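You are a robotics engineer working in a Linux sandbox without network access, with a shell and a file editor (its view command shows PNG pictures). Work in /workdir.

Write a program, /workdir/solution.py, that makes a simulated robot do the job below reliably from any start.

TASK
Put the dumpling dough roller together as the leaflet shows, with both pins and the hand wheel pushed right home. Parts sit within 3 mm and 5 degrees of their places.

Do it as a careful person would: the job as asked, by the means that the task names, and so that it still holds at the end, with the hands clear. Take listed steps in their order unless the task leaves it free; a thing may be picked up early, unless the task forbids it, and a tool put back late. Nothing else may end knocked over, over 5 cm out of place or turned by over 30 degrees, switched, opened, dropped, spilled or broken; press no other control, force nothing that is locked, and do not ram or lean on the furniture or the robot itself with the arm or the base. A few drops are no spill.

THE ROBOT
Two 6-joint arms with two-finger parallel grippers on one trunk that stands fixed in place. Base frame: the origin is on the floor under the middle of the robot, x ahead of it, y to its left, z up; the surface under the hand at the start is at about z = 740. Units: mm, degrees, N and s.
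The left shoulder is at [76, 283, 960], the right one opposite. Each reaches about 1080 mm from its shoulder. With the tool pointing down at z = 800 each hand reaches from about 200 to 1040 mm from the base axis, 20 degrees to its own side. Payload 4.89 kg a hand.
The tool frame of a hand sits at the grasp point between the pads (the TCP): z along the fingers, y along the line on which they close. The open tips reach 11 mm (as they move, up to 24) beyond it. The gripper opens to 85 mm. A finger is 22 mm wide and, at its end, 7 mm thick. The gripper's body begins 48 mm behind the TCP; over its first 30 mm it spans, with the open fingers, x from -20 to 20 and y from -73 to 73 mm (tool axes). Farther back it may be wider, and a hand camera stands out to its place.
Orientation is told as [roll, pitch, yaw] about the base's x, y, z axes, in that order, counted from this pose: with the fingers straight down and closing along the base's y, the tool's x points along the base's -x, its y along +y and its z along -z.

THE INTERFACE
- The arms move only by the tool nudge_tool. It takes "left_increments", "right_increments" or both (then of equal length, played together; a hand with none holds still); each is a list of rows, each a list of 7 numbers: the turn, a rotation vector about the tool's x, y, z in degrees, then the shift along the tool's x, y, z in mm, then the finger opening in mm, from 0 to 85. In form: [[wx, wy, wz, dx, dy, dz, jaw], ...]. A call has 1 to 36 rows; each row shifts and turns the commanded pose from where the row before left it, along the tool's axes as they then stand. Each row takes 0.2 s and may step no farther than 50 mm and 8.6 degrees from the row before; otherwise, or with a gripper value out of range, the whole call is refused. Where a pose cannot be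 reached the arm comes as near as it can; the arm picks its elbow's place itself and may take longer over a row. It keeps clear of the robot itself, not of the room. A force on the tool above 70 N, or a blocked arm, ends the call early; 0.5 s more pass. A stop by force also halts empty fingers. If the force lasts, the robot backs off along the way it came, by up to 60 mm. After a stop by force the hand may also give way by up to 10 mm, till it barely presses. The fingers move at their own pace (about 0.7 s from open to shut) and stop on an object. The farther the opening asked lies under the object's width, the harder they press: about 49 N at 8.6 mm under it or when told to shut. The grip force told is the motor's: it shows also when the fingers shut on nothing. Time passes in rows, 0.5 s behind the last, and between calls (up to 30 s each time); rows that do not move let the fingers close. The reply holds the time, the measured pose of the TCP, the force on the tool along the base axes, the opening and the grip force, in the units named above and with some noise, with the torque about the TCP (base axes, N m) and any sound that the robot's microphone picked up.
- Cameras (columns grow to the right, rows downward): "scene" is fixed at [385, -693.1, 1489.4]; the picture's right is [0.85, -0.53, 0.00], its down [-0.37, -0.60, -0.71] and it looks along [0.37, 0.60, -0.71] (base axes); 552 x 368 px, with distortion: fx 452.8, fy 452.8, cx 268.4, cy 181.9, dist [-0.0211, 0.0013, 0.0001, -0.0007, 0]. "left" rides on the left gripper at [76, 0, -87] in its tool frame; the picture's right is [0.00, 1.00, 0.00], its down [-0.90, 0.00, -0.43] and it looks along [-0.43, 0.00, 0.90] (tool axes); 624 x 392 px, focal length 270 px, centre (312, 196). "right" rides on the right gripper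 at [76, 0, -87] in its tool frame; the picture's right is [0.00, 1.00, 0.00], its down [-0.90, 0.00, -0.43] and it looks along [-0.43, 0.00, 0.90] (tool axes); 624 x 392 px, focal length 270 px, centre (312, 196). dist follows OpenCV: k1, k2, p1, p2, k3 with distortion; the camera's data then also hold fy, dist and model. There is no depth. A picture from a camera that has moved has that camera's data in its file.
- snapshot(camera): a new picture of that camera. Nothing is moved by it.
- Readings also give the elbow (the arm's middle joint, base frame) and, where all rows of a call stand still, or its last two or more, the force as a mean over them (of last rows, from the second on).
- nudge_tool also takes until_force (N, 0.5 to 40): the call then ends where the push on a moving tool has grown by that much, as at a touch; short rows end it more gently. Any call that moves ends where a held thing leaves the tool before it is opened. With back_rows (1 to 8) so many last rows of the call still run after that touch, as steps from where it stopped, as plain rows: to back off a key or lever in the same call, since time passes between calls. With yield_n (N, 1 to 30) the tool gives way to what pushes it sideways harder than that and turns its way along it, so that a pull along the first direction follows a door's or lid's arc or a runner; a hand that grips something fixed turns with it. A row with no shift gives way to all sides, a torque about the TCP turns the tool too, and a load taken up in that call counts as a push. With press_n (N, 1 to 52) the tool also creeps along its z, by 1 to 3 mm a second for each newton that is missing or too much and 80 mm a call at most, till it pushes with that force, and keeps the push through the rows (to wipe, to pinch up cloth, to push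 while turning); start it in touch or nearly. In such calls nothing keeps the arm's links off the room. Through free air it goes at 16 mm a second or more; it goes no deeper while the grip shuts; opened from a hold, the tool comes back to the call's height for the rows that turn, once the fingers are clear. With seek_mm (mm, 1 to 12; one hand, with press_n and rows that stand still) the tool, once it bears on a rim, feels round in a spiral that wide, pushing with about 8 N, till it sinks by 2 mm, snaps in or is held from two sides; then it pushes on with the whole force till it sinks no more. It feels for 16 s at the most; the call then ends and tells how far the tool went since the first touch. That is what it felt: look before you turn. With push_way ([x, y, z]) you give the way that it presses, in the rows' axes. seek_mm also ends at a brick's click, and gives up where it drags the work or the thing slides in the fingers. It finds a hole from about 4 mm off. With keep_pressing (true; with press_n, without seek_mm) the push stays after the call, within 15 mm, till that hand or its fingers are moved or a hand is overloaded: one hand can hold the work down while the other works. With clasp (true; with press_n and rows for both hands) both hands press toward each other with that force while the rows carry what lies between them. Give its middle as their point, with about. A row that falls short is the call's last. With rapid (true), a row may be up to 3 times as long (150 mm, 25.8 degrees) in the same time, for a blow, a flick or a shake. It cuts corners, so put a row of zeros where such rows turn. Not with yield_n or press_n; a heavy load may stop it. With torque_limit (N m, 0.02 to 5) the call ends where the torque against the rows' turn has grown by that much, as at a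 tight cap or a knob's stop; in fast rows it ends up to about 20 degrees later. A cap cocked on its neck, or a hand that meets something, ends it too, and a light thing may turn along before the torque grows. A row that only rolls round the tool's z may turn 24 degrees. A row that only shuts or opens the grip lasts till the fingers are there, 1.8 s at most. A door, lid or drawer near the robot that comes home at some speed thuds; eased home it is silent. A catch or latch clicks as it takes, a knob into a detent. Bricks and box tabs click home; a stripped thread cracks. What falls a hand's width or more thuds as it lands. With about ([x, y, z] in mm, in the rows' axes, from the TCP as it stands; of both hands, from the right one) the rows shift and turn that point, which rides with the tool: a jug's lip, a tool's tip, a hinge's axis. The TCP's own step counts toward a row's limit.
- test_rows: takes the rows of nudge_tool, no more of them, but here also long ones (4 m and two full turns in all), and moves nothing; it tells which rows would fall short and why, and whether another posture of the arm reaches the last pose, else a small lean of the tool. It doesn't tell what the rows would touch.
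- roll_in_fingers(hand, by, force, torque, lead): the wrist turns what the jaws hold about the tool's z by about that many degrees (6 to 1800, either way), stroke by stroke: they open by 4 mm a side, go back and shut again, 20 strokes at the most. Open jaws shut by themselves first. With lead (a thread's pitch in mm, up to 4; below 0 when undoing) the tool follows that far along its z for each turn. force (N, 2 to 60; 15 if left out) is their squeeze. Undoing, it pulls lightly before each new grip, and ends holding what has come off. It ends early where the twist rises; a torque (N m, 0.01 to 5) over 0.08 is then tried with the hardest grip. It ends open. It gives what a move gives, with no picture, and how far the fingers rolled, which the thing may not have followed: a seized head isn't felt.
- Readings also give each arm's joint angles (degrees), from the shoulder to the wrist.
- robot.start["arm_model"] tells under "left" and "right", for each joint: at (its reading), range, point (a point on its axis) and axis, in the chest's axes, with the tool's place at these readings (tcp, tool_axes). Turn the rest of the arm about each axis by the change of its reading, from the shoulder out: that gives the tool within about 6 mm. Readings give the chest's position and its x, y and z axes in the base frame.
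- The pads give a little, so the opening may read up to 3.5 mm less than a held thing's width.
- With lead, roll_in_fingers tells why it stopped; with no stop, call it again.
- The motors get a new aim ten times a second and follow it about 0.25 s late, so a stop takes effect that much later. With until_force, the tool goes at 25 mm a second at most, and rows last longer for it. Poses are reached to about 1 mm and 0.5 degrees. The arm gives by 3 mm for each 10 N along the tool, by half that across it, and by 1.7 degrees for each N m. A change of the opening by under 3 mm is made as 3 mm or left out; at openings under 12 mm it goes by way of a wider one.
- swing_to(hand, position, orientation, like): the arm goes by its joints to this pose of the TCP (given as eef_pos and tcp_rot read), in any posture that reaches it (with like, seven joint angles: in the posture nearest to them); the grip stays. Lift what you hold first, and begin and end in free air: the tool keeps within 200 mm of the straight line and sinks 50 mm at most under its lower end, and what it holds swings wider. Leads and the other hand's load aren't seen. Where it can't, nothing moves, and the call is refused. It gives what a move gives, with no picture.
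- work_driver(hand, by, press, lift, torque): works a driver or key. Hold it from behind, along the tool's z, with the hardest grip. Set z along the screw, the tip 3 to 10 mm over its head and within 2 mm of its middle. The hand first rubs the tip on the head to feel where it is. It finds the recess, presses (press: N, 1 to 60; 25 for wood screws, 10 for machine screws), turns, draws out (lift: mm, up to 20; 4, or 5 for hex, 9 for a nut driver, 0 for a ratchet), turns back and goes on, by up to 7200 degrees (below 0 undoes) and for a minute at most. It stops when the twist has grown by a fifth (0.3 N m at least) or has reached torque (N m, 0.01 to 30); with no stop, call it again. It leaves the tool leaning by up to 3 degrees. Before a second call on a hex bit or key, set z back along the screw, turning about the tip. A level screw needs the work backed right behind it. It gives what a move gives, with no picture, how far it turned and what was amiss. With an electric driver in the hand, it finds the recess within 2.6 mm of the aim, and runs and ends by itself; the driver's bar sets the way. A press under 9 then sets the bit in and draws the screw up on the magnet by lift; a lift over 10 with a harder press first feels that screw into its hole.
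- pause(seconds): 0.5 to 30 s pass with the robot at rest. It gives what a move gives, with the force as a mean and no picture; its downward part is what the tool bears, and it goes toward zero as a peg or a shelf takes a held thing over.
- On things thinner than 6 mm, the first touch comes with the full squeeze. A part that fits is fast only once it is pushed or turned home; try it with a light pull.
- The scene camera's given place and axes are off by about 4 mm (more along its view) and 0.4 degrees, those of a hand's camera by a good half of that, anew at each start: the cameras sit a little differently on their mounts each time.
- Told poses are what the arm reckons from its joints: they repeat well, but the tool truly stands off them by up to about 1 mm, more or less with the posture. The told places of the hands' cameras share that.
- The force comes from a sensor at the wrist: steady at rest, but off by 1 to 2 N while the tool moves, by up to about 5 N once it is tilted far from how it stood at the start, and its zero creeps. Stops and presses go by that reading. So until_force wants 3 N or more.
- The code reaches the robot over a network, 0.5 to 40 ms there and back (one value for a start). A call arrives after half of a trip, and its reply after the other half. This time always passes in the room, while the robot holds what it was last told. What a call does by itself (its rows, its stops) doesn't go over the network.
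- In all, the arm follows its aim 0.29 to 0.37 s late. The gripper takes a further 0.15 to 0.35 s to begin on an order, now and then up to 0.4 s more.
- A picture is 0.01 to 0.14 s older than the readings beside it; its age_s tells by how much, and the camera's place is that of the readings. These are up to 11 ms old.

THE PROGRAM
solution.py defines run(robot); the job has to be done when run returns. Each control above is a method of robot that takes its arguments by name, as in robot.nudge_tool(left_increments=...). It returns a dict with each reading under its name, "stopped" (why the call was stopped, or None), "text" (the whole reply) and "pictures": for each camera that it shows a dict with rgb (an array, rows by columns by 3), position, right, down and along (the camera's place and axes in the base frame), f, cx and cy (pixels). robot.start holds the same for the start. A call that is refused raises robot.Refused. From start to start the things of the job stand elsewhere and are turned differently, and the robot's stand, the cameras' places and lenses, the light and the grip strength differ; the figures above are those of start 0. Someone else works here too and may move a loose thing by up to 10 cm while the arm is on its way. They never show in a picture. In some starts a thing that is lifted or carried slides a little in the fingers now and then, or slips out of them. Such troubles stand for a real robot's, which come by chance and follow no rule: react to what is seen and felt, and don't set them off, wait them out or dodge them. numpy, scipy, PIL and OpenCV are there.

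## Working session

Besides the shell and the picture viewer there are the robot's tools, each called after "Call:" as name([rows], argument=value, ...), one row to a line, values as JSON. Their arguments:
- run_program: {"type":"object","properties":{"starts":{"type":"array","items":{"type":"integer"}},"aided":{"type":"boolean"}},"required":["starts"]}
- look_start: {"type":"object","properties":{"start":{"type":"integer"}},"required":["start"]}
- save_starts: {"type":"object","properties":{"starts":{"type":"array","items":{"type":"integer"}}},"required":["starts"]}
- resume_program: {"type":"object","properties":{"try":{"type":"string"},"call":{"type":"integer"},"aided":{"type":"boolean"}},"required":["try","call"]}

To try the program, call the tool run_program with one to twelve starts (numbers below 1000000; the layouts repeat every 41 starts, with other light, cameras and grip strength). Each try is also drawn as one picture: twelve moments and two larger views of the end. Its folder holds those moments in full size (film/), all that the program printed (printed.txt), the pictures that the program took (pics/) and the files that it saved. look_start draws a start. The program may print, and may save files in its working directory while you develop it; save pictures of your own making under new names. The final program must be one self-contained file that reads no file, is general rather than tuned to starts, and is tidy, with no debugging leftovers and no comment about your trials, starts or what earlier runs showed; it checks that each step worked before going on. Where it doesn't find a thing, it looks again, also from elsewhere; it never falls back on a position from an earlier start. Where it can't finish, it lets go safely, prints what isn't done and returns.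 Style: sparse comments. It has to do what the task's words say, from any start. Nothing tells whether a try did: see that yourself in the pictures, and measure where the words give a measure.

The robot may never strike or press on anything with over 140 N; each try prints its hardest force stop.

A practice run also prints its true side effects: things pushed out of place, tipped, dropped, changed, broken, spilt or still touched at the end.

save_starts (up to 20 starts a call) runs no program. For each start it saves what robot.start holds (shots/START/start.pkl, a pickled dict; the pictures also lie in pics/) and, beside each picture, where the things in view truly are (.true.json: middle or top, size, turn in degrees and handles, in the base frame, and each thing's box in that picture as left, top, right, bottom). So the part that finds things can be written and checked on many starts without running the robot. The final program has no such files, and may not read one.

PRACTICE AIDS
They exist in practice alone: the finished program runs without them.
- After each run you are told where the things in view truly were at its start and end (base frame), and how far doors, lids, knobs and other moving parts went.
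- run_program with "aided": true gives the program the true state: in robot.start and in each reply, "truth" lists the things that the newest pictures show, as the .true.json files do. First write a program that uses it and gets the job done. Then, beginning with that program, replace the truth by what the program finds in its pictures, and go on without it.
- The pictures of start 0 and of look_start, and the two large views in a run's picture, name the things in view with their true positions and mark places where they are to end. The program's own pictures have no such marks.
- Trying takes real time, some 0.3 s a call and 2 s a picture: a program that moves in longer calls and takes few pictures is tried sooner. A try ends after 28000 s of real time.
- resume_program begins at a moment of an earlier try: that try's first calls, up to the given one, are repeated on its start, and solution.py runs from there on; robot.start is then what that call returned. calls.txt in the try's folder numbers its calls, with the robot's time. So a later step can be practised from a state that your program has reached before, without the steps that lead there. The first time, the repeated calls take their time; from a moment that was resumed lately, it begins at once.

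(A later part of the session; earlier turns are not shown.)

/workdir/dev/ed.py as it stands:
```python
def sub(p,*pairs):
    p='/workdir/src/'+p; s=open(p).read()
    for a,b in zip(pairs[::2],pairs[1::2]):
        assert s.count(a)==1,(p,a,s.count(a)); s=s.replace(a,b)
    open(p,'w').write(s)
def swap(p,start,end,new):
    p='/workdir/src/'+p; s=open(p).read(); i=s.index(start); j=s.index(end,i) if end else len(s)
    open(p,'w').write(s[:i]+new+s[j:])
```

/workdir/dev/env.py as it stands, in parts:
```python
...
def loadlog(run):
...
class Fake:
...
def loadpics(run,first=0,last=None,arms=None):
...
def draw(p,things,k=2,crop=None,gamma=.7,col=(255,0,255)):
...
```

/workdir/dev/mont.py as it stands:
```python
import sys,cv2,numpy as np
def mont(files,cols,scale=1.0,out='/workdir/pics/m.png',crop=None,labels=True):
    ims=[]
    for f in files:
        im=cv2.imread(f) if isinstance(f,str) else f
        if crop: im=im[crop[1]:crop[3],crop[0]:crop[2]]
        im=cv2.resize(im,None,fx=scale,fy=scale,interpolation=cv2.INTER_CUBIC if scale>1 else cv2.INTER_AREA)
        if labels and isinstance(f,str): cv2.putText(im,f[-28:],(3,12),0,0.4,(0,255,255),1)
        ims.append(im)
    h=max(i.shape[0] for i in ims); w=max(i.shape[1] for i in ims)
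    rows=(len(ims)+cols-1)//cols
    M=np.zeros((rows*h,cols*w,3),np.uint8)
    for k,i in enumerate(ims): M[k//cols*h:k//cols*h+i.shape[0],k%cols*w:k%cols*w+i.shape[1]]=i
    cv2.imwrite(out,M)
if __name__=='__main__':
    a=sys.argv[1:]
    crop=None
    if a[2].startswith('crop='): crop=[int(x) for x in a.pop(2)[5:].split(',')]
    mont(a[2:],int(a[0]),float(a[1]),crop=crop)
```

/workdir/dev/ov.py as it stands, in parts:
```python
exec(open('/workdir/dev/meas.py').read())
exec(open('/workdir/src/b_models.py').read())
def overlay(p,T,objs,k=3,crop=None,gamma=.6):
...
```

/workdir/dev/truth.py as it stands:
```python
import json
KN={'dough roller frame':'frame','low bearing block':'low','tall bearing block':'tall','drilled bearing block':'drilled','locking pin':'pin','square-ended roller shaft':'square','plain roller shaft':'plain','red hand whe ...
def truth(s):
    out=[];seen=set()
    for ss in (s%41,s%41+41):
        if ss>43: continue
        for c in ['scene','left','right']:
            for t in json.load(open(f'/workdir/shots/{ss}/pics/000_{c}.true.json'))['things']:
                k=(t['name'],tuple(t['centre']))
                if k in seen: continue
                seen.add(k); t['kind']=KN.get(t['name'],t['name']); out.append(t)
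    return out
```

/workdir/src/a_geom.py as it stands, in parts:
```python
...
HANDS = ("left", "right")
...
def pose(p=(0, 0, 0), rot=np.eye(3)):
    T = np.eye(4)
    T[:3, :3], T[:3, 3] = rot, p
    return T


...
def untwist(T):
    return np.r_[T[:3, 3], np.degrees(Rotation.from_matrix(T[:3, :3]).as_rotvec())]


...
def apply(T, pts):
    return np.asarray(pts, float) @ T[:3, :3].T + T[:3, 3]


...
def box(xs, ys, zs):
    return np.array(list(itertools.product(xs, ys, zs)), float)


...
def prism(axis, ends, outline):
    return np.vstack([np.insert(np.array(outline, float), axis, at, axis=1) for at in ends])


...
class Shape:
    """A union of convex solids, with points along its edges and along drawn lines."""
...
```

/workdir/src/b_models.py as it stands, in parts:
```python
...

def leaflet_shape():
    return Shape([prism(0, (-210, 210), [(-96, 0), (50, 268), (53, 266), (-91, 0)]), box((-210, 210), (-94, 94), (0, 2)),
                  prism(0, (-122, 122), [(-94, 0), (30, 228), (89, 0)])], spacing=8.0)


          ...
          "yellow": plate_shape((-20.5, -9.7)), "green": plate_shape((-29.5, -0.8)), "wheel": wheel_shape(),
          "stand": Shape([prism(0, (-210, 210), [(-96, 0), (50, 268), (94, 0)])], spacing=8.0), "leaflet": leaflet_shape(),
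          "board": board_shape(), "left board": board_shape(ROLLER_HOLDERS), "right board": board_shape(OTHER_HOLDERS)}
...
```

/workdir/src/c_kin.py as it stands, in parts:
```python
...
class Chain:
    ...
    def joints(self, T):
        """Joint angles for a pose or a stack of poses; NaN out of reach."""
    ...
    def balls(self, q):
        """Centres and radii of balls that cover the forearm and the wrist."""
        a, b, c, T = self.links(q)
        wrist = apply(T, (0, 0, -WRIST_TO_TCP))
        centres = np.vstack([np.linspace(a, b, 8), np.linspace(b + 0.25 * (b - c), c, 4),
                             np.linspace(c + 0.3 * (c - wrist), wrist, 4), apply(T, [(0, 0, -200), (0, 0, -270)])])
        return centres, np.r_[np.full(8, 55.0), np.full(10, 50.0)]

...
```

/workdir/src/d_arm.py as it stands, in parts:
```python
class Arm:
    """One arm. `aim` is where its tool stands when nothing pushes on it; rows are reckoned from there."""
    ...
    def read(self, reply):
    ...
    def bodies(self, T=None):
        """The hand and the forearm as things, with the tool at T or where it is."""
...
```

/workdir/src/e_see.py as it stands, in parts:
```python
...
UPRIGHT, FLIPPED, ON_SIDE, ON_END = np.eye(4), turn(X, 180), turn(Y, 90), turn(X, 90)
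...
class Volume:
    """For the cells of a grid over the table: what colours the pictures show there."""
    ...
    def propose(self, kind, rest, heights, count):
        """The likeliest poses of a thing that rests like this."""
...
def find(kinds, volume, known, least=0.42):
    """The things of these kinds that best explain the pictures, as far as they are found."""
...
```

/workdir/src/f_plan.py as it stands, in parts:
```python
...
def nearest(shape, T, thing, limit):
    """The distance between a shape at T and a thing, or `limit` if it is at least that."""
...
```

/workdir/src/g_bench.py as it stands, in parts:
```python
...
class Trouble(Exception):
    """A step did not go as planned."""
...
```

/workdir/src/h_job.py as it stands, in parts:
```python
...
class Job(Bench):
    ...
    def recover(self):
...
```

```bash
cd /workdir && cat > /tmp/a.py <<'E'
exec(open('/workdir/dev/env.py').read())
for run,t in (('022_start11',1029),('022_start14',922)):
    L=loadlog(run); F=Fake(L[0][2])
    i=min([i for i,(n,kw,r) in enumerate(L) if n=='nudge_tool'],key=lambda i:abs(L[i][2]['time']-t))
    A=[Arm(F,h) for h in HANDS]
    for a in A: a.read(L[i][2])
    (c1,r1),(c2,r2)=[a.chain.balls(a.chain.joints(a.pose)) for a in A]
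    d=np.linalg.norm(c1[:,None]-c2,axis=2)-r1[:,None]-r2; print(run,d.min(),np.unravel_index(d.argmin(),d.shape),A[1].pose[:3,3],A[1].chain.joints(A[1].pose).round())
    print([ (x.kind,y.kind,round(nearest(x.shape,x.T,y,300))) for x in A[0].bodies() for y in A[1].bodies()])
    print(L[i][2]['text'][-300:])
E
python3 /tmp/a.py | cut -c1-400; for s in 1 6 17; do echo == $s; awk '/ hand wheel/{f=1} f' runs/022_start$s/notes.txt | grep -v "survey\|TEXT" | sed 's/^c[0-9]* //' | cut -c1-140 | awk -v s=$s 's!=6 || NR<14 || /on |wheel|seated|push/' | head -30; done
```

```text
022_start11 112.0416514815704 (np.int64(15), np.int64(2)) [ 906.9 -149.6  872.4] [  9.  65.  28.  93.  90. -44.]
[('hand', 'hand', 92), ('hand', 'arm', 38), ('arm', 'hand', 234), ('arm', 'arm', 107)]
ight_gripper_force: 39.6
right_joint angles: [9.0, 65.5, 0.0, 27.7, 93.4, 89.9, -43.7]
right_elbow: [441.0, -352.9, 1136.0]
left joints allow a turn about the tool's z of: [250.0, -90.0]
chest position: [-0.0, -0.0, 959.9]
chest axes: [[1.0, -0.0001, 0.0], [0.0001, 1.0, 0.0001], [0.0, -0.0001, 1.0]]
022_start14 94.36523478301831 (np.int64(17), np.int64(1)) [ 791.9 -136.   871.9] [ 11.  46.  64. 111.  90.  14.]
[('hand', 'hand', 58), ('hand', 'arm', 56), ('arm', 'hand', 158), ('arm', 'arm', 101)]
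ight_gripper_force: 37.2
right_joint angles: [11.4, 46.4, 0.0, 64.4, 110.6, 89.9, 14.2]
right_elbow: [360.1, -353.0, 1252.9]
left joints allow a turn about the tool's z of: [280.0, -60.0]
chest position: [-0.0, 0.0, 960.2]
chest axes: [[1.0, -0.0001, -0.0001], [0.0001, 1.0, 0.0], [0.0001, 0.0, 1.0]]
== 1
p125 t978 hand wheel 9.84 r54 r60 right short 4 at [899.2 -288.5 772.0] G [1.5 -33.4 -57.8 -23.5 -23.5 -87.8]
p126 t992   pick 0.97 1.05 [0.8 0.4 0.0 0.4 -0.2 0.2]
p126 t998   closed 0.00 12 [-0.1 -0.1 0.7 0.4 -0.3 0.0] [0.2 0.1 2.2]
p126 t1001 TROUBLE the grip missed
p142 t1068   again wheel 1.05 1.05 22.33 3.29
p142 t1068 hand wheel 9.86 r55 r60 right short 4 at [920.5 -282.0 771.9] G [1.5 -33.4 -57.8 -23.5 -23.5 -87.8]
p143 t1077   pick 0.97 1.05 [0.5 0.2 -0.1 -0.0 -0.3 -0.1]
p143 t1082   closed 0.00 12 [0.0 -0.4 -0.1 -0.0 0.1 -0.1] [0.9 1.1 2.0]
p143 t1086 TROUBLE the grip missed
p159 t1153   again wheel 1.05 1.04 20.38 3.87
p159 t1153 hand wheel 9.35 r59 r60 right short 4 at [940.6 -283.5 772.0] G [1.5 -33.4 -57.8 -23.5 -23.5 -87.8]
p160 t1162   pick 0.99 1.05 [0.8 -0.1 -0.3 -0.4 -0.2 0.1]
p160 t1169   lifted 0.00 [1.1 0.9 -0.2]
p160 t1169  hand wheel 4.98 r69 r60 right short 4
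p160 t1189   posted [82.3 142.5 95.0] [1.0 0.2 0.0]
p162 t1189   in hand 0.60 [-0.8 7.3 5.1]
p162 t1189   shaft 0.67 [0.4 -0.2 72.1 -0.1 0.5 0.2] -0.09
p162 t1189   SLID [-0.8 -0.0 7.3 0.1 5.1 -0.1]
p162 t1189  hand wheel 3.78 r60 r55 right short 0
p162 t1206   posted [82.3 142.5 95.0] [1.0 0.2 0.0]
p164 t1206   in hand 0.71 [0.5 1.7 -2.9]
p164 t1206   shaft 0.68 [0.2 -0.0 71.2 -0.0 -0.0 0.0] -0.03
p166 t1207   in hand 0.72 [1.7 0.1 -1.5]
p166 t1207   shaft 0.63 [0.1 -0.0 71.2 -0.0 -0.0 0.0] -0.05
p166 t1211   in -2.77 0 [-0.7 1.8 0.8] [-2.8 -0.2 -0.3 -0.2 0.4 -0.3]
p168 t1214   seated [0.9] [-1.4 -1.2 -0.1 -0.6 0.1 -1.2]
== 6
p81 t749 hand wheel 1.00 r1 r0 right short 8 at [733.3 -509.4 806.6] G [1.5 0.0 59.8 127.3 -127.3 0.0]
p82 t759   pick 0.84 0.76 [0.3 -0.2 -0.0 -0.7 0.0 -0.1]
p82 t766   lifted -0.10 [-0.8 0.9 -2.8]
p82 t766  hand wheel 1.00 r1 r0 right short 8
p82 t781   posted [-279.9 -75.0 77.6] [1.0 0.2 0.0]
p84 t781   in hand 0.73 [-0.9 0.0 0.4]
p84 t781   shaft 0.40 [-0.7 0.4 72.8 -7.3 0.9 -0.1] -7.31
p86 t783   in hand 0.73 [-0.5 -0.1 0.4]
p86 t783   shaft 0.42 [-0.5 0.1 71.2 -17.2 -0.0 0.0] -17.17
p88 t784   in hand 0.75 [0.2 -0.0 -0.2]
p88 t784   shaft 0.46 [-0.7 0.0 71.3 -18.7 -0.0 0.0] -18.66
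p88 t787   in 21.83 8 [1.3 -1.4 0.0] [21.8 -0.4 -0.1 0.0 0.1 0.1]
p88 t788   on 14.63 [3.2 -0.4 2.3] [14.6 -0.3 0.3 0.0 0.3 0.1]
p90 t794   on 14.77 [3.4 -1.1 2.0] [14.8 0.8 0.0 0.1 0.3 0.0]
p92 t799   on 14.64 [3.1 -0.7 1.4] [14.6 0.7 0.6 -0.1 0.3 0.1]
p96 t808   on 14.21 [2.6 -0.4 1.9] [14.2 -0.4 0.7 0.2 0.2 0.2]
p98 t813   on 15.18 [3.3 -1.4 1.6] [15.2 0.2 0.5 -0.1 0.1 0.1]
p100 t818   on 14.01 [2.5 -1.2 1.6] [14.0 0.2 0.0 -0.1 0.3 -0.1]
p104 t827   on 14.09 [2.8 -1.4 1.2] [14.1 1.2 0.1 -0.0 0.6 0.1]
p108 t837   on 10.02 [2.9 -0.9 -1.2] [10.0 -0.5 1.7 0.1 0.2 -0.1]
p110 t842   on 12.51 [-0.1 -0.9 0.3] [12.5 0.8 1.5 0.2 0.0 -0.0]
p116 t855   on 12.74 [-0.9 -1.4 1.4] [12.7 -0.0 1.6 0.2 0.1 0.0]
p118 t861   on 15.57 [1.1 -1.9 -0.1] [15.6 1.5 0.4 0.3 -0.3 -0.3]
p118 t862 TROUBLE the hand wheel does not go in
p126 t905  hand wheel 5.34 r18 r72 right short 4
p128 t930   seated [0.81, 0.82] [3.7 0.9 -0.8 -0.5 0.1 -0.1]
p128 t930   push right [26.2 -1.2 20.9 -175.7 -0.5 18.5] 10
p128 t944   pushed 0.97 False [2.6 -0.8 0.7]
p130 t952   seated [0.83] [-1.3 1.3 -1.2 0.0 0.1 0.5]
== 17
p86 t799 hand wheel 8.49 r62 r30 right short 14 at [994.2 -259.8 771.1] G [1.5 -33.4 -57.8 -23.5 23.5 87.8]
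p87 t815   pick 1.01 1.05 [0.7 0.1 -0.8 0.3 -0.1 -0.1]
p87 t822   lifted 0.00 [-1.0 1.0 -1.0]
p87 t822  hand wheel 4.19 r69 r30 right short 14
p87 t838   posted [-163.9 163.9 62.1] [0.9 -0.3 -0.0]
p89 t838   in hand 0.82 [0.5 2.4 0.2]
p89 t838   shaft 0.43 [-0.7 -0.0 71.6 21.3 0.7 0.1] 21.32
p91 t840   in hand 0.87 [-0.0 -0.0 -0.1]
p91 t840   shaft 0.39 [-0.9 0.0 71.3 36.0 -0.0 0.0] 35.96
p93 t842   in hand 0.79 [-0.0 -0.0 0.0]
p93 t842   shaft 0.44 [-0.9 -0.1 71.2 34.4 -0.0 -0.0] 34.41
p93 t845   in 14.02 14 [0.0 -0.6 -1.0] [14.0 0.1 -0.6 0.1 0.1 0.1]
p95 t848   seated [0.54, 0.54, 0.71] [15.4 -0.9 0.2 2.5 4.8 -0.6]
p95 t848 TROUBLE the hand wheel cannot be pushed home
p111 t924   again wheel 0.71 0.58 1.92 2.86
p111 t924 hand wheel 3.07 l11 l4 left short 8 at [715.6 4.2 810.6] G [1.5 -29.9 -51.8 -23.5 -23.5 -87.8]
p112 t937   pick 0.87 0.71 [0.4 1.0 -1.0 -0.1 0.1 -0.2]
p112 t944 TROUBLE the part could not be lifted
p112 t946 travel stopped stopped in row 6 (left hand): the held thing left the tool; the commanded pose is now the measured one [654.0 52.0 
p112 t946 GAVE UP the arm was stopped on its way
```

```bash
cd /workdir
cat dev/resurvey.py; cat > /tmp/a.py <<'E'
exec(open('/workdir/dev/env.py').read())
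arms,P=loadpics('022_start5',0,16)
v=Volume(P); fixed=[]
for kinds in (["stand"], ["frame"], ["board", "board"]):
    f=find(kinds,v,fixed,0.2); fixed+=f
    for t in f: print(t.kind,untwist(t.T).round(1),round(t.score,2),t.parts)
print(v.top.min(0),v.top.max(0))
mont([draw(P[k],fixed,1) for k in (4,5,12,13)],2)
E
python3 /tmp/a.py
```

```text
"""python3 dev/resurvey.py run...: the first survey again from the run's pictures, against the truth"""
exec(open('/workdir/dev/env.py').read())
def resurvey(run,save=True):
    s=int(run.split('start')[1]); L=loadlog(run); t0=time.time()
    job=Job(Fake(L[0][2])); arms,P=loadpics(run,arms=dict(zip(HANDS,job.arms)),last=18 if run<'013' else 16)
    if run<'013': P=P[1:9]+P[10:]
    job.tour=lambda: P; global note; note=lambda *a: 0; job.survey(); out=[]
    for t in truth(s):
        c=[x for x in job.things if x.kind==t['kind']]
        if not c: out.append('MISSING '+t['kind']) if t['kind'] in SHAPES and t['kind']!='board' else 0; continue
        x=min(c,key=lambda x:np.linalg.norm(x.middle-t['centre'])); d=np.linalg.norm(x.middle-t['centre']); tilt=angle(x.T[:3,2],Z)
        if x.kind=='tall': tilt=min(tilt,180-tilt)
        if d>3.5 or x.kind in BLOCKS+('tray',) and abs(tilt-t['tilt'])>12 or x.score<.55: out.append(f"{x.kind} d{d:.0f} tilt {tilt:.0f}/{t['tilt']} s{x.score:.2f}")
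    print(run,f'{time.time()-t0:.0f}s leaflet {job.things[0].score:.2f}',untwist(job.things[0].T)[[0,1,5]].round(),out,flush=True)
    if save and len(job.things)==18: pickle.dump(([(t.kind,t.T) for t in job.things],job.top),open(f'/workdir/dev/worlds/{s%41}.pkl','wb'))
    return job,P
if __name__=='__main__':
    for r in sys.argv[1:]: resurvey(r)
stand [1131.   -35.1  739.9   -0.    -0.  -146.4] 0.32 [0.23 0.11 0.84 0.  ]
frame [ 817.4  -33.2  740.    -0.    -0.  -107.2] 0.75 [0.66 0.3  0.93 0.53]
board [795.  290.4 740.    0.    0.  -89.9] 0.76 [0.86 0.53 0.71 0.  ]
board [ 793.5 -292.2  740.    -0.    -0.    90. ] 0.71 [0.8  0.46 0.74 0.  ]
[ 360. -728.] [1184.  728.]
```

View /workdir/pics/m.png

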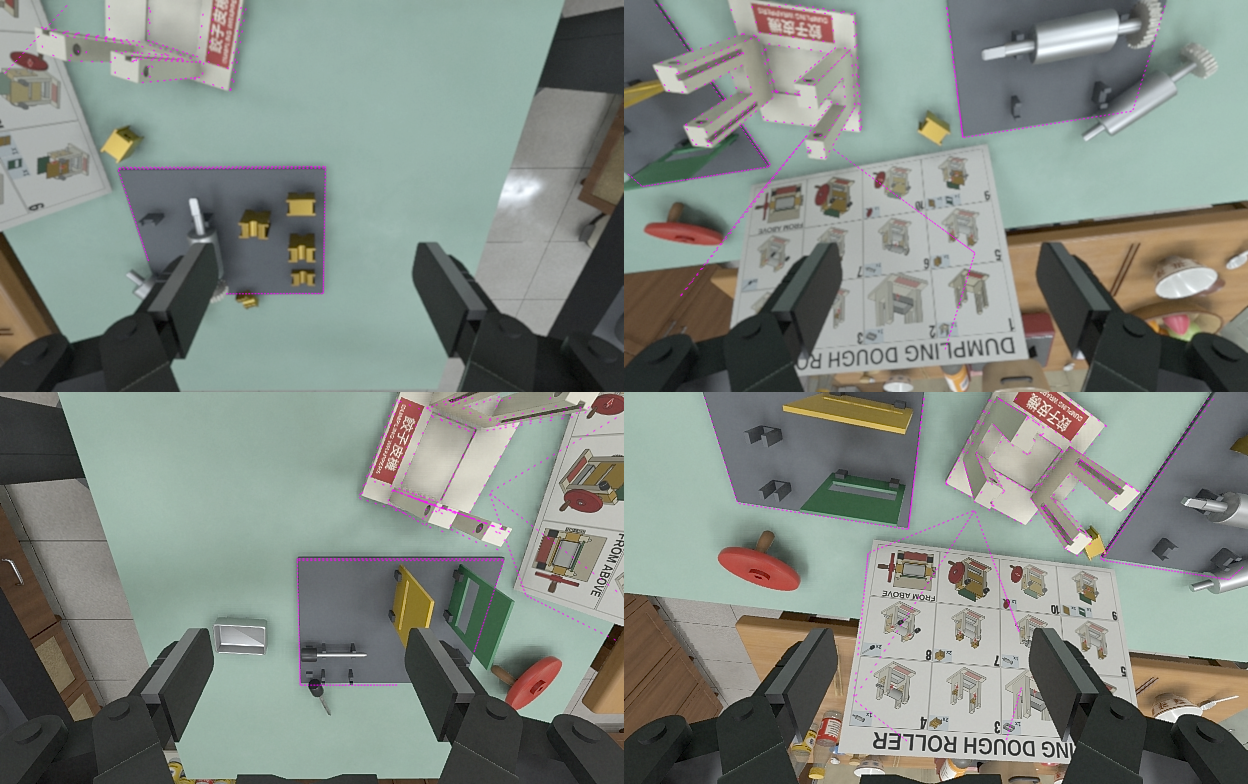

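```bash
cd /workdir && cat > /tmp/e.py <<'E'
exec(open('/workdir/dev/ed.py').read())
sub('b_models.py','''def leaflet_shape():''','''def stand_shape():
    """The leaflet as it is searched for: its face, with free room to either side and before it."""
    def on_face(xs):
        return np.array([(x, 0.545 * z - 95, z) for x in xs for z in (12, 45, 78, 110)])

    shape = Shape([prism(0, (-210, 210), [(-96, 0), (50, 268), (94, 0)])], spacing=8.0)
    shape.inside = np.vstack([on_face((-200, -190, -100, 0, 100, 190, 200)), box(range(-180, 181, 40), [-90], [4])])
    around = np.vstack([on_face((-228, -218, 218, 228)), box(range(-200, 201, 25), [-108], [4])])
    shape.beside = lambda T: apply(T, around)
    return shape


def leaflet_shape():''','''"stand": Shape([prism(0, (-210, 210), [(-96, 0), (50, 268), (94, 0)])], spacing=8.0), "leaflet"''','''"stand": stand_shape(), "leaflet"''')
E
python3 /tmp/e.py; cat > /tmp/a.py <<'E'
exec(open('/workdir/dev/env.py').read())
for run in sys.argv[1:]:
    arms,P=loadpics(run,0,18 if run<'013' else 16)
    v=Volume(P); pr=v.propose('stand',UPRIGHT,(0,),3)
    f=find(['stand'],v,[],0.2)
    print(run[:3],run[9:],[(round(float(m),2),*untwist(T)[[0,1,5]].round().astype(int).tolist()) for m,T in pr[:2]],[(untwist(t.T)[[0,1,5]].round().tolist(),round(t.score,2)) for t in f],flush=True)
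E
python3 /tmp/a.py 022_start{1,2,3,5,6,9,11,14,15,17} > /tmp/o1 & python3 /tmp/a.py 021_start{0,10} 012_start{12,13,21,35} 018_start{34,36,39} > /tmp/o2; wait; cat /tmp/o1 /tmp/o2
```

```text
  TEXT the left tool went since the first touch: [0.6, 0.5, -4.2]
  TEXT stopped in row 2 (left hand): it sank and bears again, or is held from two sides; the commanded pose is now the measured one
  TEXT the left tool went since the first touch: [0.6, 0.5, -4.2]
  TEXT stopped in row 2 (left hand): it sank and bears again, or is held from two sides; the commanded pose is now the measured one
  TEXT stopped in row 5 (left hand): the held thing left the tool; the commanded pose is now the measured one
  TEXT stopped in row 5 (left hand): the held thing left the tool; the commanded pose is now the measured one
  TEXT the left tool went since the first touch: [-0.6, 1.2, -79.9]
  TEXT the left tool went since the first touch: [-0.6, 1.2, -79.9]
  TEXT heard: thud
  TEXT stopped in row 7 (left hand): the held thing left the tool; the commanded pose is now the measured one
  TEXT heard: thud
  TEXT stopped in row 7 (left hand): the held thing left the tool; the commanded pose is now the measured one
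  TEXT the left tool went since the first touch: [0.8, -0.8, -0.1]
  TEXT stopped in row 2 (left hand): it sank and bears again, or is held from two sides; the commanded pose is now the measured one
  TEXT the left tool went since the first touch: [0.8, -0.8, -0.1]
  TEXT stopped in row 2 (left hand): it sank and bears again, or is held from two sides; the commanded pose is now the measured one
  TEXT the left tool went since the first touch: [0.2, -0.2, -74.8]
  TEXT stopped in row 2 (left hand): it sank and bears again, or is held from two sides; the commanded pose is now the measured one
  TEXT the left tool went since the first touch: [0.2, -0.2, -74.8]
  TEXT stopped in row 2 (left hand): it sank and bears again, or is held from two sides; the commanded pose is now the measured one
  TEXT the left tool went since the first touch: [-1.4, -0.7, -0.2]
  TEXT stopped in row 2 (left hand): it sank and bears again, or is held from two sides; the commanded pose is now the measured one
  TEXT the left tool went since the first touch: [-1.4, -0.7, -0.2]
  TEXT stopped in row 2 (left hand): it sank and bears again, or is held from two sides; the commanded pose is now the measured one
  TEXT the left tool went since the first touch: [0.6, -0.1, -30.1]
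  TEXT stopped in row 2 (left hand): it sank and bears again, or is held from two sides; the commanded pose is now the measured one
  TEXT the left tool went since the first touch: [0.6, -0.1, -30.1]
  TEXT stopped in row 2 (left hand): it sank and bears again, or is held from two sides; the commanded pose is now the measured one
  TEXT the right tool went since the first touch: [-1.4, 0.0, -1.4]
  TEXT the right tool went since the first touch: [-1.4, 0.0, -1.4]
022 1 [(0.79, 928, 52, -92)] [([925.0, 45.0, -90.0], 0.76)]
  TEXT the left tool went since the first touch: [-0.3, -1.7, -0.2]
  TEXT the left tool went since the first touch: [-0.3, -1.7, -0.2]
  TEXT the left tool went since the first touch: [1.3, -0.7, -75.1]
  TEXT stopped in row 2 (left hand): it sank and bears again, or is held from two sides; the commanded pose is now the measured one
  TEXT the left tool went since the first touch: [1.3, -0.7, -75.1]
  TEXT stopped in row 2 (left hand): it sank and bears again, or is held from two sides; the commanded pose is now the measured one
  TEXT the left tool went since the first touch: [0.0, -0.6, -74.8]
  TEXT stopped in row 2 (left hand): it sank and bears again, or is held from two sides; the commanded pose is now the measured one
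  TEXT the left tool went since the first touch: [0.0, -0.6, -74.8]
  TEXT stopped in row 2 (left hand): it sank and bears again, or is held from two sides; the commanded pose is now the measured one
  TEXT the left tool went since the first touch: [0.4, 0.0, -30.6]
  TEXT stopped in row 2 (left hand): it sank and bears again, or is held from two sides; the commanded pose is now the measured one
  TEXT the left tool went since the first touch: [0.4, 0.0, -30.6]
  TEXT stopped in row 2 (left hand): it sank and bears again, or is held from two sides; the commanded pose is now the measured one
  TEXT heard: thud
  TEXT stopped in row 12 (right hand): the held thing left the tool; the commanded pose is now the measured one
  TEXT heard: thud
  TEXT stopped in row 12 (right hand): the held thing left the tool; the commanded pose is now the measured one
  TEXT heard: thud, thud
  TEXT heard: thud, thud
022 2 [(0.78, 1024, 68, -88), (0.36, 384, 404, -92)] [([1023.0, 74.0, -88.0], 0.78)]
  TEXT the left tool went since the first touch: [4.9, 0.5, -0.4]
  TEXT the left tool went since the first touch: [4.9, 0.5, -0.4]
  TEXT the left tool went since the first touch: [-1.0, -0.2, -80.3]
  TEXT the left tool went since the first touch: [-1.0, -0.2, -80.3]
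  TEXT the left tool went since the first touch: [1.5, 1.3, -80.1]
  TEXT the left tool went since the first touch: [1.5, 1.3, -80.1]
  TEXT the left tool went since the first touch: [0.3, -0.8, -74.8]
  TEXT stopped in row 2 (left hand): it sank and bears again, or is held from two sides; the commanded pose is now the measured one
  TEXT the left tool went since the first touch: [0.3, -0.8, -74.8]
  TEXT stopped in row 2 (left hand): it sank and bears again, or is held from two sides; the commanded pose is now the measured one
  TEXT the left tool went since the first touch: [0.6, 0.9, -75.0]
  TEXT stopped in row 2 (left hand): it sank and bears again, or is held from two sides; the commanded pose is now the measured one
  TEXT the left tool went since the first touch: [0.6, 0.9, -75.0]
  TEXT stopped in row 2 (left hand): it sank and bears again, or is held from two sides; the commanded pose is now the measured one
  TEXT heard: thud
  TEXT stopped in row 36 (left hand): the held thing left the tool; the commanded pose is now the measured one
  TEXT heard: thud
  TEXT stopped in row 36 (left hand): the held thing left the tool; the commanded pose is now the measured one
  TEXT the left tool went since the first touch: [-1.7, 1.0, -0.9]
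  TEXT the left tool went since the first touch: [-1.7, 1.0, -0.9]
  TEXT the left tool went since the first touch: [0.1, 0.0, -30.8]
  TEXT stopped in row 2 (left hand): it sank and bears again, or is held from two sides; the commanded pose is now the measured one
  TEXT the left tool went since the first touch: [0.1, 0.0, -30.8]
  TEXT stopped in row 2 (left hand): it sank and bears again, or is held from two sides; the commanded pose is now the measured one
  TEXT the left tool went since the first touch: [0.4, 0.3, -30.5]
  TEXT stopped in row 2 (left hand): it sank and bears again, or is held from two sides; the commanded pose is now the measured one
  TEXT the left tool went since the first touch: [0.4, 0.3, -30.5]
  TEXT stopped in row 2 (left hand): it sank and bears again, or is held from two sides; the commanded pose is now the measured one
  TEXT heard: thud
  TEXT stopped in row 8 (right hand): the held thing left the tool; the commanded pose is now the measured one
  TEXT heard: thud
  TEXT stopped in row 8 (right hand): the held thing left the tool; the commanded pose is now the measured one
022 3 [(0.69, 976, -60, -88), (0.3, 1056, 116, -124)] [([967.0, -49.0, -90.0], 0.73)]
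022 5 [(0.7, 1072, -12, -88), (0.33, 384, 420, -88)] [([1072.0, -6.0, -89.0], 0.79)]
  TEXT the left tool went since the first touch: [-0.3, 0.5, -80.6]
  TEXT the left tool went since the first touch: [-0.3, 0.5, -80.6]
  TEXT the left tool went since the first touch: [-0.5, -0.1, -74.9]
  TEXT stopped in row 2 (left hand): it sank and bears again, or is held from two sides; the commanded pose is now the measured one
  TEXT the left tool went since the first touch: [-0.5, -0.1, -74.9]
  TEXT stopped in row 2 (left hand): it sank and bears again, or is held from two sides; the commanded pose is now the measured one
  TEXT the left tool went since the first touch: [1.3, 0.1, -0.3]
  TEXT stopped in row 2 (left hand): it sank and bears again, or is held from two sides; the commanded pose is now the measured one
  TEXT the left tool went since the first touch: [1.3, 0.1, -0.3]
  TEXT stopped in row 2 (left hand): it sank and bears again, or is held from two sides; the commanded pose is now the measured one
  TEXT the left tool went since the first touch: [0.1, -0.8, -31.0]
  TEXT stopped in row 2 (left hand): it sank and bears again, or is held from two sides; the commanded pose is now the measured one
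  TEXT the left tool went since the first touch: [0.1, -0.8, -31.0]
  TEXT stopped in row 2 (left hand): it sank and bears again, or is held from two sides; the commanded pose is now the measured one
022 6 [(0.7, 928, -156, -92)] [([922.0, -149.0, -90.0], 0.84)]
  TEXT the left tool went since the first touch: [-0.4, 0.2, -74.7]
  TEXT stopped in row 2 (left hand): it sank and bears again, or is held from two sides; the commanded pose is now the measured one
  TEXT the left tool went since the first touch: [-0.4, 0.2, -74.7]
  TEXT stopped in row 2 (left hand): it sank and bears again, or is held from two sides; the commanded pose is now the measured one
  TEXT the left tool went since the first touch: [-0.7, -0.1, -75.0]
  TEXT stopped in row 2 (left hand): it sank and bears again, or is held from two sides; the commanded pose is now the measured one
  TEXT the left tool went since the first touch: [-0.7, -0.1, -75.0]
  TEXT stopped in row 2 (left hand): it sank and bears again, or is held from two sides; the commanded pose is now the measured one
  TEXT the left tool went since the first touch: [1.5, -0.5, -0.2]
  TEXT the left tool went since the first touch: [1.5, -0.5, -0.2]
  TEXT the right tool went since the first touch: [45.5, 26.2, -0.9]
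  TEXT the right tool went since the first touch: [45.5, 26.2, -0.9]
022 9 [(0.69, 1024, 84, -88), (0.37, 384, 404, -92)] [([1028.0, 91.0, -89.0], 0.8)]
  TEXT heard: thud
  TEXT stopped in row 6 (right hand): the held thing left the tool; the commanded pose is now the measured one
  TEXT heard: thud
  TEXT stopped in row 6 (right hand): the held thing left the tool; the commanded pose is now the measured one
  TEXT the right tool went since the first touch: [-1.0, 0.4, -4.6]
  TEXT stopped in row 2 (right hand): it sank and bears again, or is held from two sides; the commanded pose is now the measured one
  TEXT the right tool went since the first touch: [-1.0, 0.4, -4.6]
  TEXT stopped in row 2 (right hand): it sank and bears again, or is held from two sides; the commanded pose is now the measured one
  TEXT the left tool went since the first touch: [1.3, -0.2, -79.8]
  TEXT the left tool went since the first touch: [1.3, -0.2, -79.8]
  TEXT the right tool went since the first touch: [0.4, 0.3, -74.8]
  TEXT stopped in row 2 (right hand): it sank and bears again, or is held from two sides; the commanded pose is now the measured one
  TEXT the right tool went since the first touch: [0.4, 0.3, -74.8]
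  TEXT stopped in row 2 (right hand): it sank and bears again, or is held from two sides; the commanded pose is now the measured one
  TEXT the left tool went since the first touch: [0.2, -0.4, -74.9]
  TEXT stopped in row 2 (left hand): it sank and bears again, or is held from two sides; the commanded pose is now the measured one
  TEXT the left tool went since the first touch: [0.2, -0.4, -74.9]
  TEXT stopped in row 2 (left hand): it sank and bears again, or is held from two sides; the commanded pose is now the measured one
  TEXT the left tool went since the first touch: [-0.7, 0.5, -75.0]
  TEXT stopped in row 2 (left hand): it sank and bears again, or is held from two sides; the commanded pose is now the measured one
  TEXT the left tool went since the first touch: [-0.7, 0.5, -75.0]
  TEXT stopped in row 2 (left hand): it sank and bears again, or is held from two sides; the commanded pose is now the measured one
  TEXT the right tool went since the first touch: [0.1, -0.8, -74.7]
  TEXT stopped in row 2 (right hand): it sank and bears again, or is held from two sides; the commanded pose is now the measured one
  TEXT the right tool went since the first touch: [0.1, -0.8, -74.7]
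  TEXT stopped in row 2 (right hand): it sank and bears again, or is held from two sides; the commanded pose is now the measured one
  TEXT the left tool went since the first touch: [0.9, 0.5, -30.6]
  TEXT stopped in row 2 (left hand): it sank and bears again, or is held from two sides; the commanded pose is now the measured one
  TEXT the left tool went since the first touch: [0.9, 0.5, -30.6]
  TEXT stopped in row 2 (left hand): it sank and bears again, or is held from two sides; the commanded pose is now the measured one
  TEXT stopped in row 6 (right hand): the held thing left the tool; the commanded pose is now the measured one
  TEXT stopped in row 6 (right hand): the held thing left the tool; the commanded pose is now the measured one
  TEXT the right tool went since the first touch: [-0.3, -0.5, -29.9]
  TEXT stopped in row 2 (right hand): it sank and bears again, or is held from two sides; the commanded pose is now the measured one
  TEXT the right tool went since the first touch: [-0.3, -0.5, -29.9]
  TEXT stopped in row 2 (right hand): it sank and bears again, or is held from two sides; the commanded pose is now the measured one
022 11 [(0.66, 1072, -76, -92), (0.33, 384, -268, -92)] [([1079.0, -80.0, -91.0], 0.75)]
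  TEXT the right tool went since the first touch: [0.5, -0.2, -74.8]
  TEXT stopped in row 2 (right hand): it sank and bears again, or is held from two sides; the commanded pose is now the measured one
  TEXT the right tool went since the first touch: [0.5, -0.2, -74.8]
  TEXT stopped in row 2 (right hand): it sank and bears again, or is held from two sides; the commanded pose is now the measured one
  TEXT the left tool went since the first touch: [0.3, 0.0, -31.0]
  TEXT stopped in row 2 (left hand): it sank and bears again, or is held from two sides; the commanded pose is now the measured one
  TEXT the left tool went since the first touch: [0.3, 0.0, -31.0]
  TEXT stopped in row 2 (left hand): it sank and bears again, or is held from two sides; the commanded pose is now the measured one
  TEXT the right tool went since the first touch: [25.0, -0.8, -1.3]
  TEXT stopped in row 2 (right hand): it sank and bears again, or is held from two sides; the commanded pose is now the measured one
  TEXT the right tool went since the first touch: [25.0, -0.8, -1.3]
  TEXT stopped in row 2 (right hand): it sank and bears again, or is held from two sides; the commanded pose is now the measured one
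  TEXT heard: thud
  TEXT stopped in row 8 (right hand): the held thing left the tool; the commanded pose is now the measured one
  TEXT heard: thud
  TEXT stopped in row 8 (right hand): the held thing left the tool; the commanded pose is now the measured one
  TEXT heard: thud
  TEXT stopped in row 24 (right hand): the held thing left the tool; the commanded pose is now the measured one
  TEXT heard: thud
  TEXT stopped in row 24 (right hand): the held thing left the tool; the commanded pose is now the measured one
  TEXT heard: thud, thud
  TEXT heard: thud, thud
022 14 [(0.75, 1088, 4, -88), (0.33, 384, -412, -92)] [([1086.0, 1.0, -90.0], 0.81)]
  TEXT the left tool went since the first touch: [0.1, -0.8, -80.5]
  TEXT the left tool went since the first touch: [0.1, -0.8, -80.5]
  TEXT the left tool went since the first touch: [0.5, 0.3, -75.0]
  TEXT stopped in row 2 (left hand): it sank and bears again, or is held from two sides; the commanded pose is now the measured one
  TEXT the left tool went since the first touch: [0.5, 0.3, -75.0]
  TEXT stopped in row 2 (left hand): it sank and bears again, or is held from two sides; the commanded pose is now the measured one
  TEXT the left tool went since the first touch: [0.1, -0.4, -74.5]
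  TEXT stopped in row 2 (left hand): it sank and bears again, or is held from two sides; the commanded pose is now the measured one
  TEXT the left tool went since the first touch: [0.1, -0.4, -74.5]
  TEXT stopped in row 2 (left hand): it sank and bears again, or is held from two sides; the commanded pose is now the measured one
  TEXT the left tool went since the first touch: [1.6, 0.9, -0.5]
  TEXT the left tool went since the first touch: [1.6, 0.9, -0.5]
  TEXT the left tool went since the first touch: [-0.5, -0.1, -29.9]
  TEXT stopped in row 2 (left hand): it sank and bears again, or is held from two sides; the commanded pose is now the measured one
  TEXT the left tool went since the first touch: [-0.5, -0.1, -29.9]
  TEXT stopped in row 2 (left hand): it sank and bears again, or is held from two sides; the commanded pose is now the measured one
022 15 [(0.65, 1040, 36, -88), (0.37, 384, -268, -92)] [([1032.0, 42.0, -89.0], 0.81)]
  TEXT the left tool went since the first touch: [1.1, 0.0, -4.3]
  TEXT stopped in row 2 (left hand): it sank and bears again, or is held from two sides; the commanded pose is now the measured one
  TEXT the left tool went since the first touch: [1.1, 0.0, -4.3]
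  TEXT stopped in row 2 (left hand): it sank and bears again, or is held from two sides; the commanded pose is now the measured one
  TEXT the right tool went since the first touch: [-0.2, 0.9, -79.9]
  TEXT the right tool went since the first touch: [-0.2, 0.9, -79.9]
  TEXT the left tool went since the first touch: [-0.3, 1.3, -29.3]
  TEXT stopped in row 2 (left hand): it sank and bears again, or is held from two sides; the commanded pose is now the measured one
  TEXT the left tool went since the first touch: [-0.3, 1.3, -29.3]
  TEXT stopped in row 2 (left hand): it sank and bears again, or is held from two sides; the commanded pose is now the measured one
  TEXT the left tool went since the first touch: [-25.8, -75.6, -2.0]
  TEXT the left tool went since the first touch: [-25.8, -75.6, -2.0]
  TEXT stopped in row 6 (left hand): the held thing left the tool; the commanded pose is now the measured one
  TEXT stopped in row 6 (left hand): the held thing left the tool; the commanded pose is now the measured one
022 17 [(0.72, 1024, 20, -92), (0.36, 384, -268, -92)] [([1024.0, 19.0, -91.0], 0.7)]
  TEXT the left tool went since the first touch: [-0.5, 1.2, -1.8]
  TEXT the left tool went since the first touch: [-0.5, 1.2, -1.8]
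  TEXT heard: thud
  TEXT stopped in row 12 (left hand): the held thing left the tool; the commanded pose is now the measured one
  TEXT heard: thud
  TEXT stopped in row 12 (left hand): the held thing left the tool; the commanded pose is now the measured one
  TEXT the left tool went since the first touch: [1.4, -0.2, -80.1]
  TEXT the left tool went since the first touch: [1.4, -0.2, -80.1]
  TEXT the left tool went since the first touch: [0.5, -0.8, -79.7]
  TEXT the left tool went since the first touch: [0.5, -0.8, -79.7]
  TEXT the left tool went since the first touch: [0.3, -0.4, -0.2]
  TEXT stopped in row 2 (left hand): it sank and bears again, or is held from two sides; the commanded pose is now the measured one
  TEXT the left tool went since the first touch: [0.3, -0.4, -0.2]
  TEXT stopped in row 2 (left hand): it sank and bears again, or is held from two sides; the commanded pose is now the measured one
  TEXT the left tool went since the first touch: [0.6, -1.1, -30.7]
  TEXT stopped in row 2 (left hand): it sank and bears again, or is held from two sides; the commanded pose is now the measured one
  TEXT the left tool went since the first touch: [0.6, -1.1, -30.7]
  TEXT stopped in row 2 (left hand): it sank and bears again, or is held from two sides; the commanded pose is now the measured one
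  TEXT heard: thud
  TEXT stopped in row 9 (right hand): the held thing left the tool; the commanded pose is now the measured one
  TEXT heard: thud
  TEXT stopped in row 9 (right hand): the held thing left the tool; the commanded pose is now the measured one
  TEXT heard: thud
  TEXT stopped in row 20 (right hand): the held thing left the tool; the commanded pose is now the measured one
  TEXT heard: thud
  TEXT stopped in row 20 (right hand): the held thing left the tool; the commanded pose is now the measured one
021 0 [(0.72, 976, 52, -92)] [([982.0, 49.0, -91.0], 0.85)]
  TEXT stopped in row 25 (left hand): the held thing left the tool; the commanded pose is now the measured one
  TEXT stopped in row 25 (left hand): the held thing left the tool; the commanded pose is now the measured one
  TEXT stopped in row 22 (left hand): the held thing left the tool; the commanded pose is now the measured one
  TEXT stopped in row 22 (left hand): the held thing left the tool; the commanded pose is now the measured one
  TEXT the left tool went since the first touch: [0.8, 0.2, -79.5]
  TEXT the left tool went since the first touch: [0.8, 0.2, -79.5]
  TEXT the left tool went since the first touch: [0.2, -1.1, -75.3]
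  TEXT stopped in row 2 (left hand): it sank and bears again, or is held from two sides; the commanded pose is now the measured one
  TEXT the left tool went since the first touch: [0.2, -1.1, -75.3]
  TEXT stopped in row 2 (left hand): it sank and bears again, or is held from two sides; the commanded pose is now the measured one
  TEXT the left tool went since the first touch: [1.2, 0.4, -29.4]
  TEXT stopped in row 2 (left hand): it sank and bears again, or is held from two sides; the commanded pose is now the measured one
  TEXT the left tool went since the first touch: [1.2, 0.4, -29.4]
  TEXT stopped in row 2 (left hand): it sank and bears again, or is held from two sides; the commanded pose is now the measured one
  TEXT the right tool went since the first touch: [-0.1, 0.1, -30.8]
  TEXT stopped in row 2 (right hand): it sank and bears again, or is held from two sides; the commanded pose is now the measured one
  TEXT the right tool went since the first touch: [-0.1, 0.1, -30.8]
  TEXT stopped in row 2 (right hand): it sank and bears again, or is held from two sides; the commanded pose is now the measured one
021 10 [(0.77, 976, -92, -88), (0.34, 896, -92, -140)] [([974.0, -95.0, -90.0], 0.65)]
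012 12 [(0.74, 928, -108, -92)] [([927.0, -113.0, -92.0], 0.73)]
012 13 [(0.63, 1136, -44, -92), (0.31, 480, 612, -140)] [([1131.0, -51.0, -91.0], 0.8)]
012 21 [(0.68, 1024, -28, -92), (0.36, 384, -268, -92)] [([1028.0, -31.0, -91.0], 0.75)]
012 35 [(0.66, 1120, -220, -88), (0.29, 496, 548, -112)] [([1114.0, -225.0, -89.0], 0.76)]
018 34 [(0.73, 912, -140, -92)] [([913.0, -139.0, -90.0], 0.73)]
018 36 [(0.74, 1072, -12, -92), (0.35, 384, 404, -92)] [([1075.0, -10.0, -91.0], 0.84)]
018 39 [(0.81, 976, 4, -88), (0.32, 880, 20, -140)] [([975.0, 5.0, -90.0], 0.73)]
```

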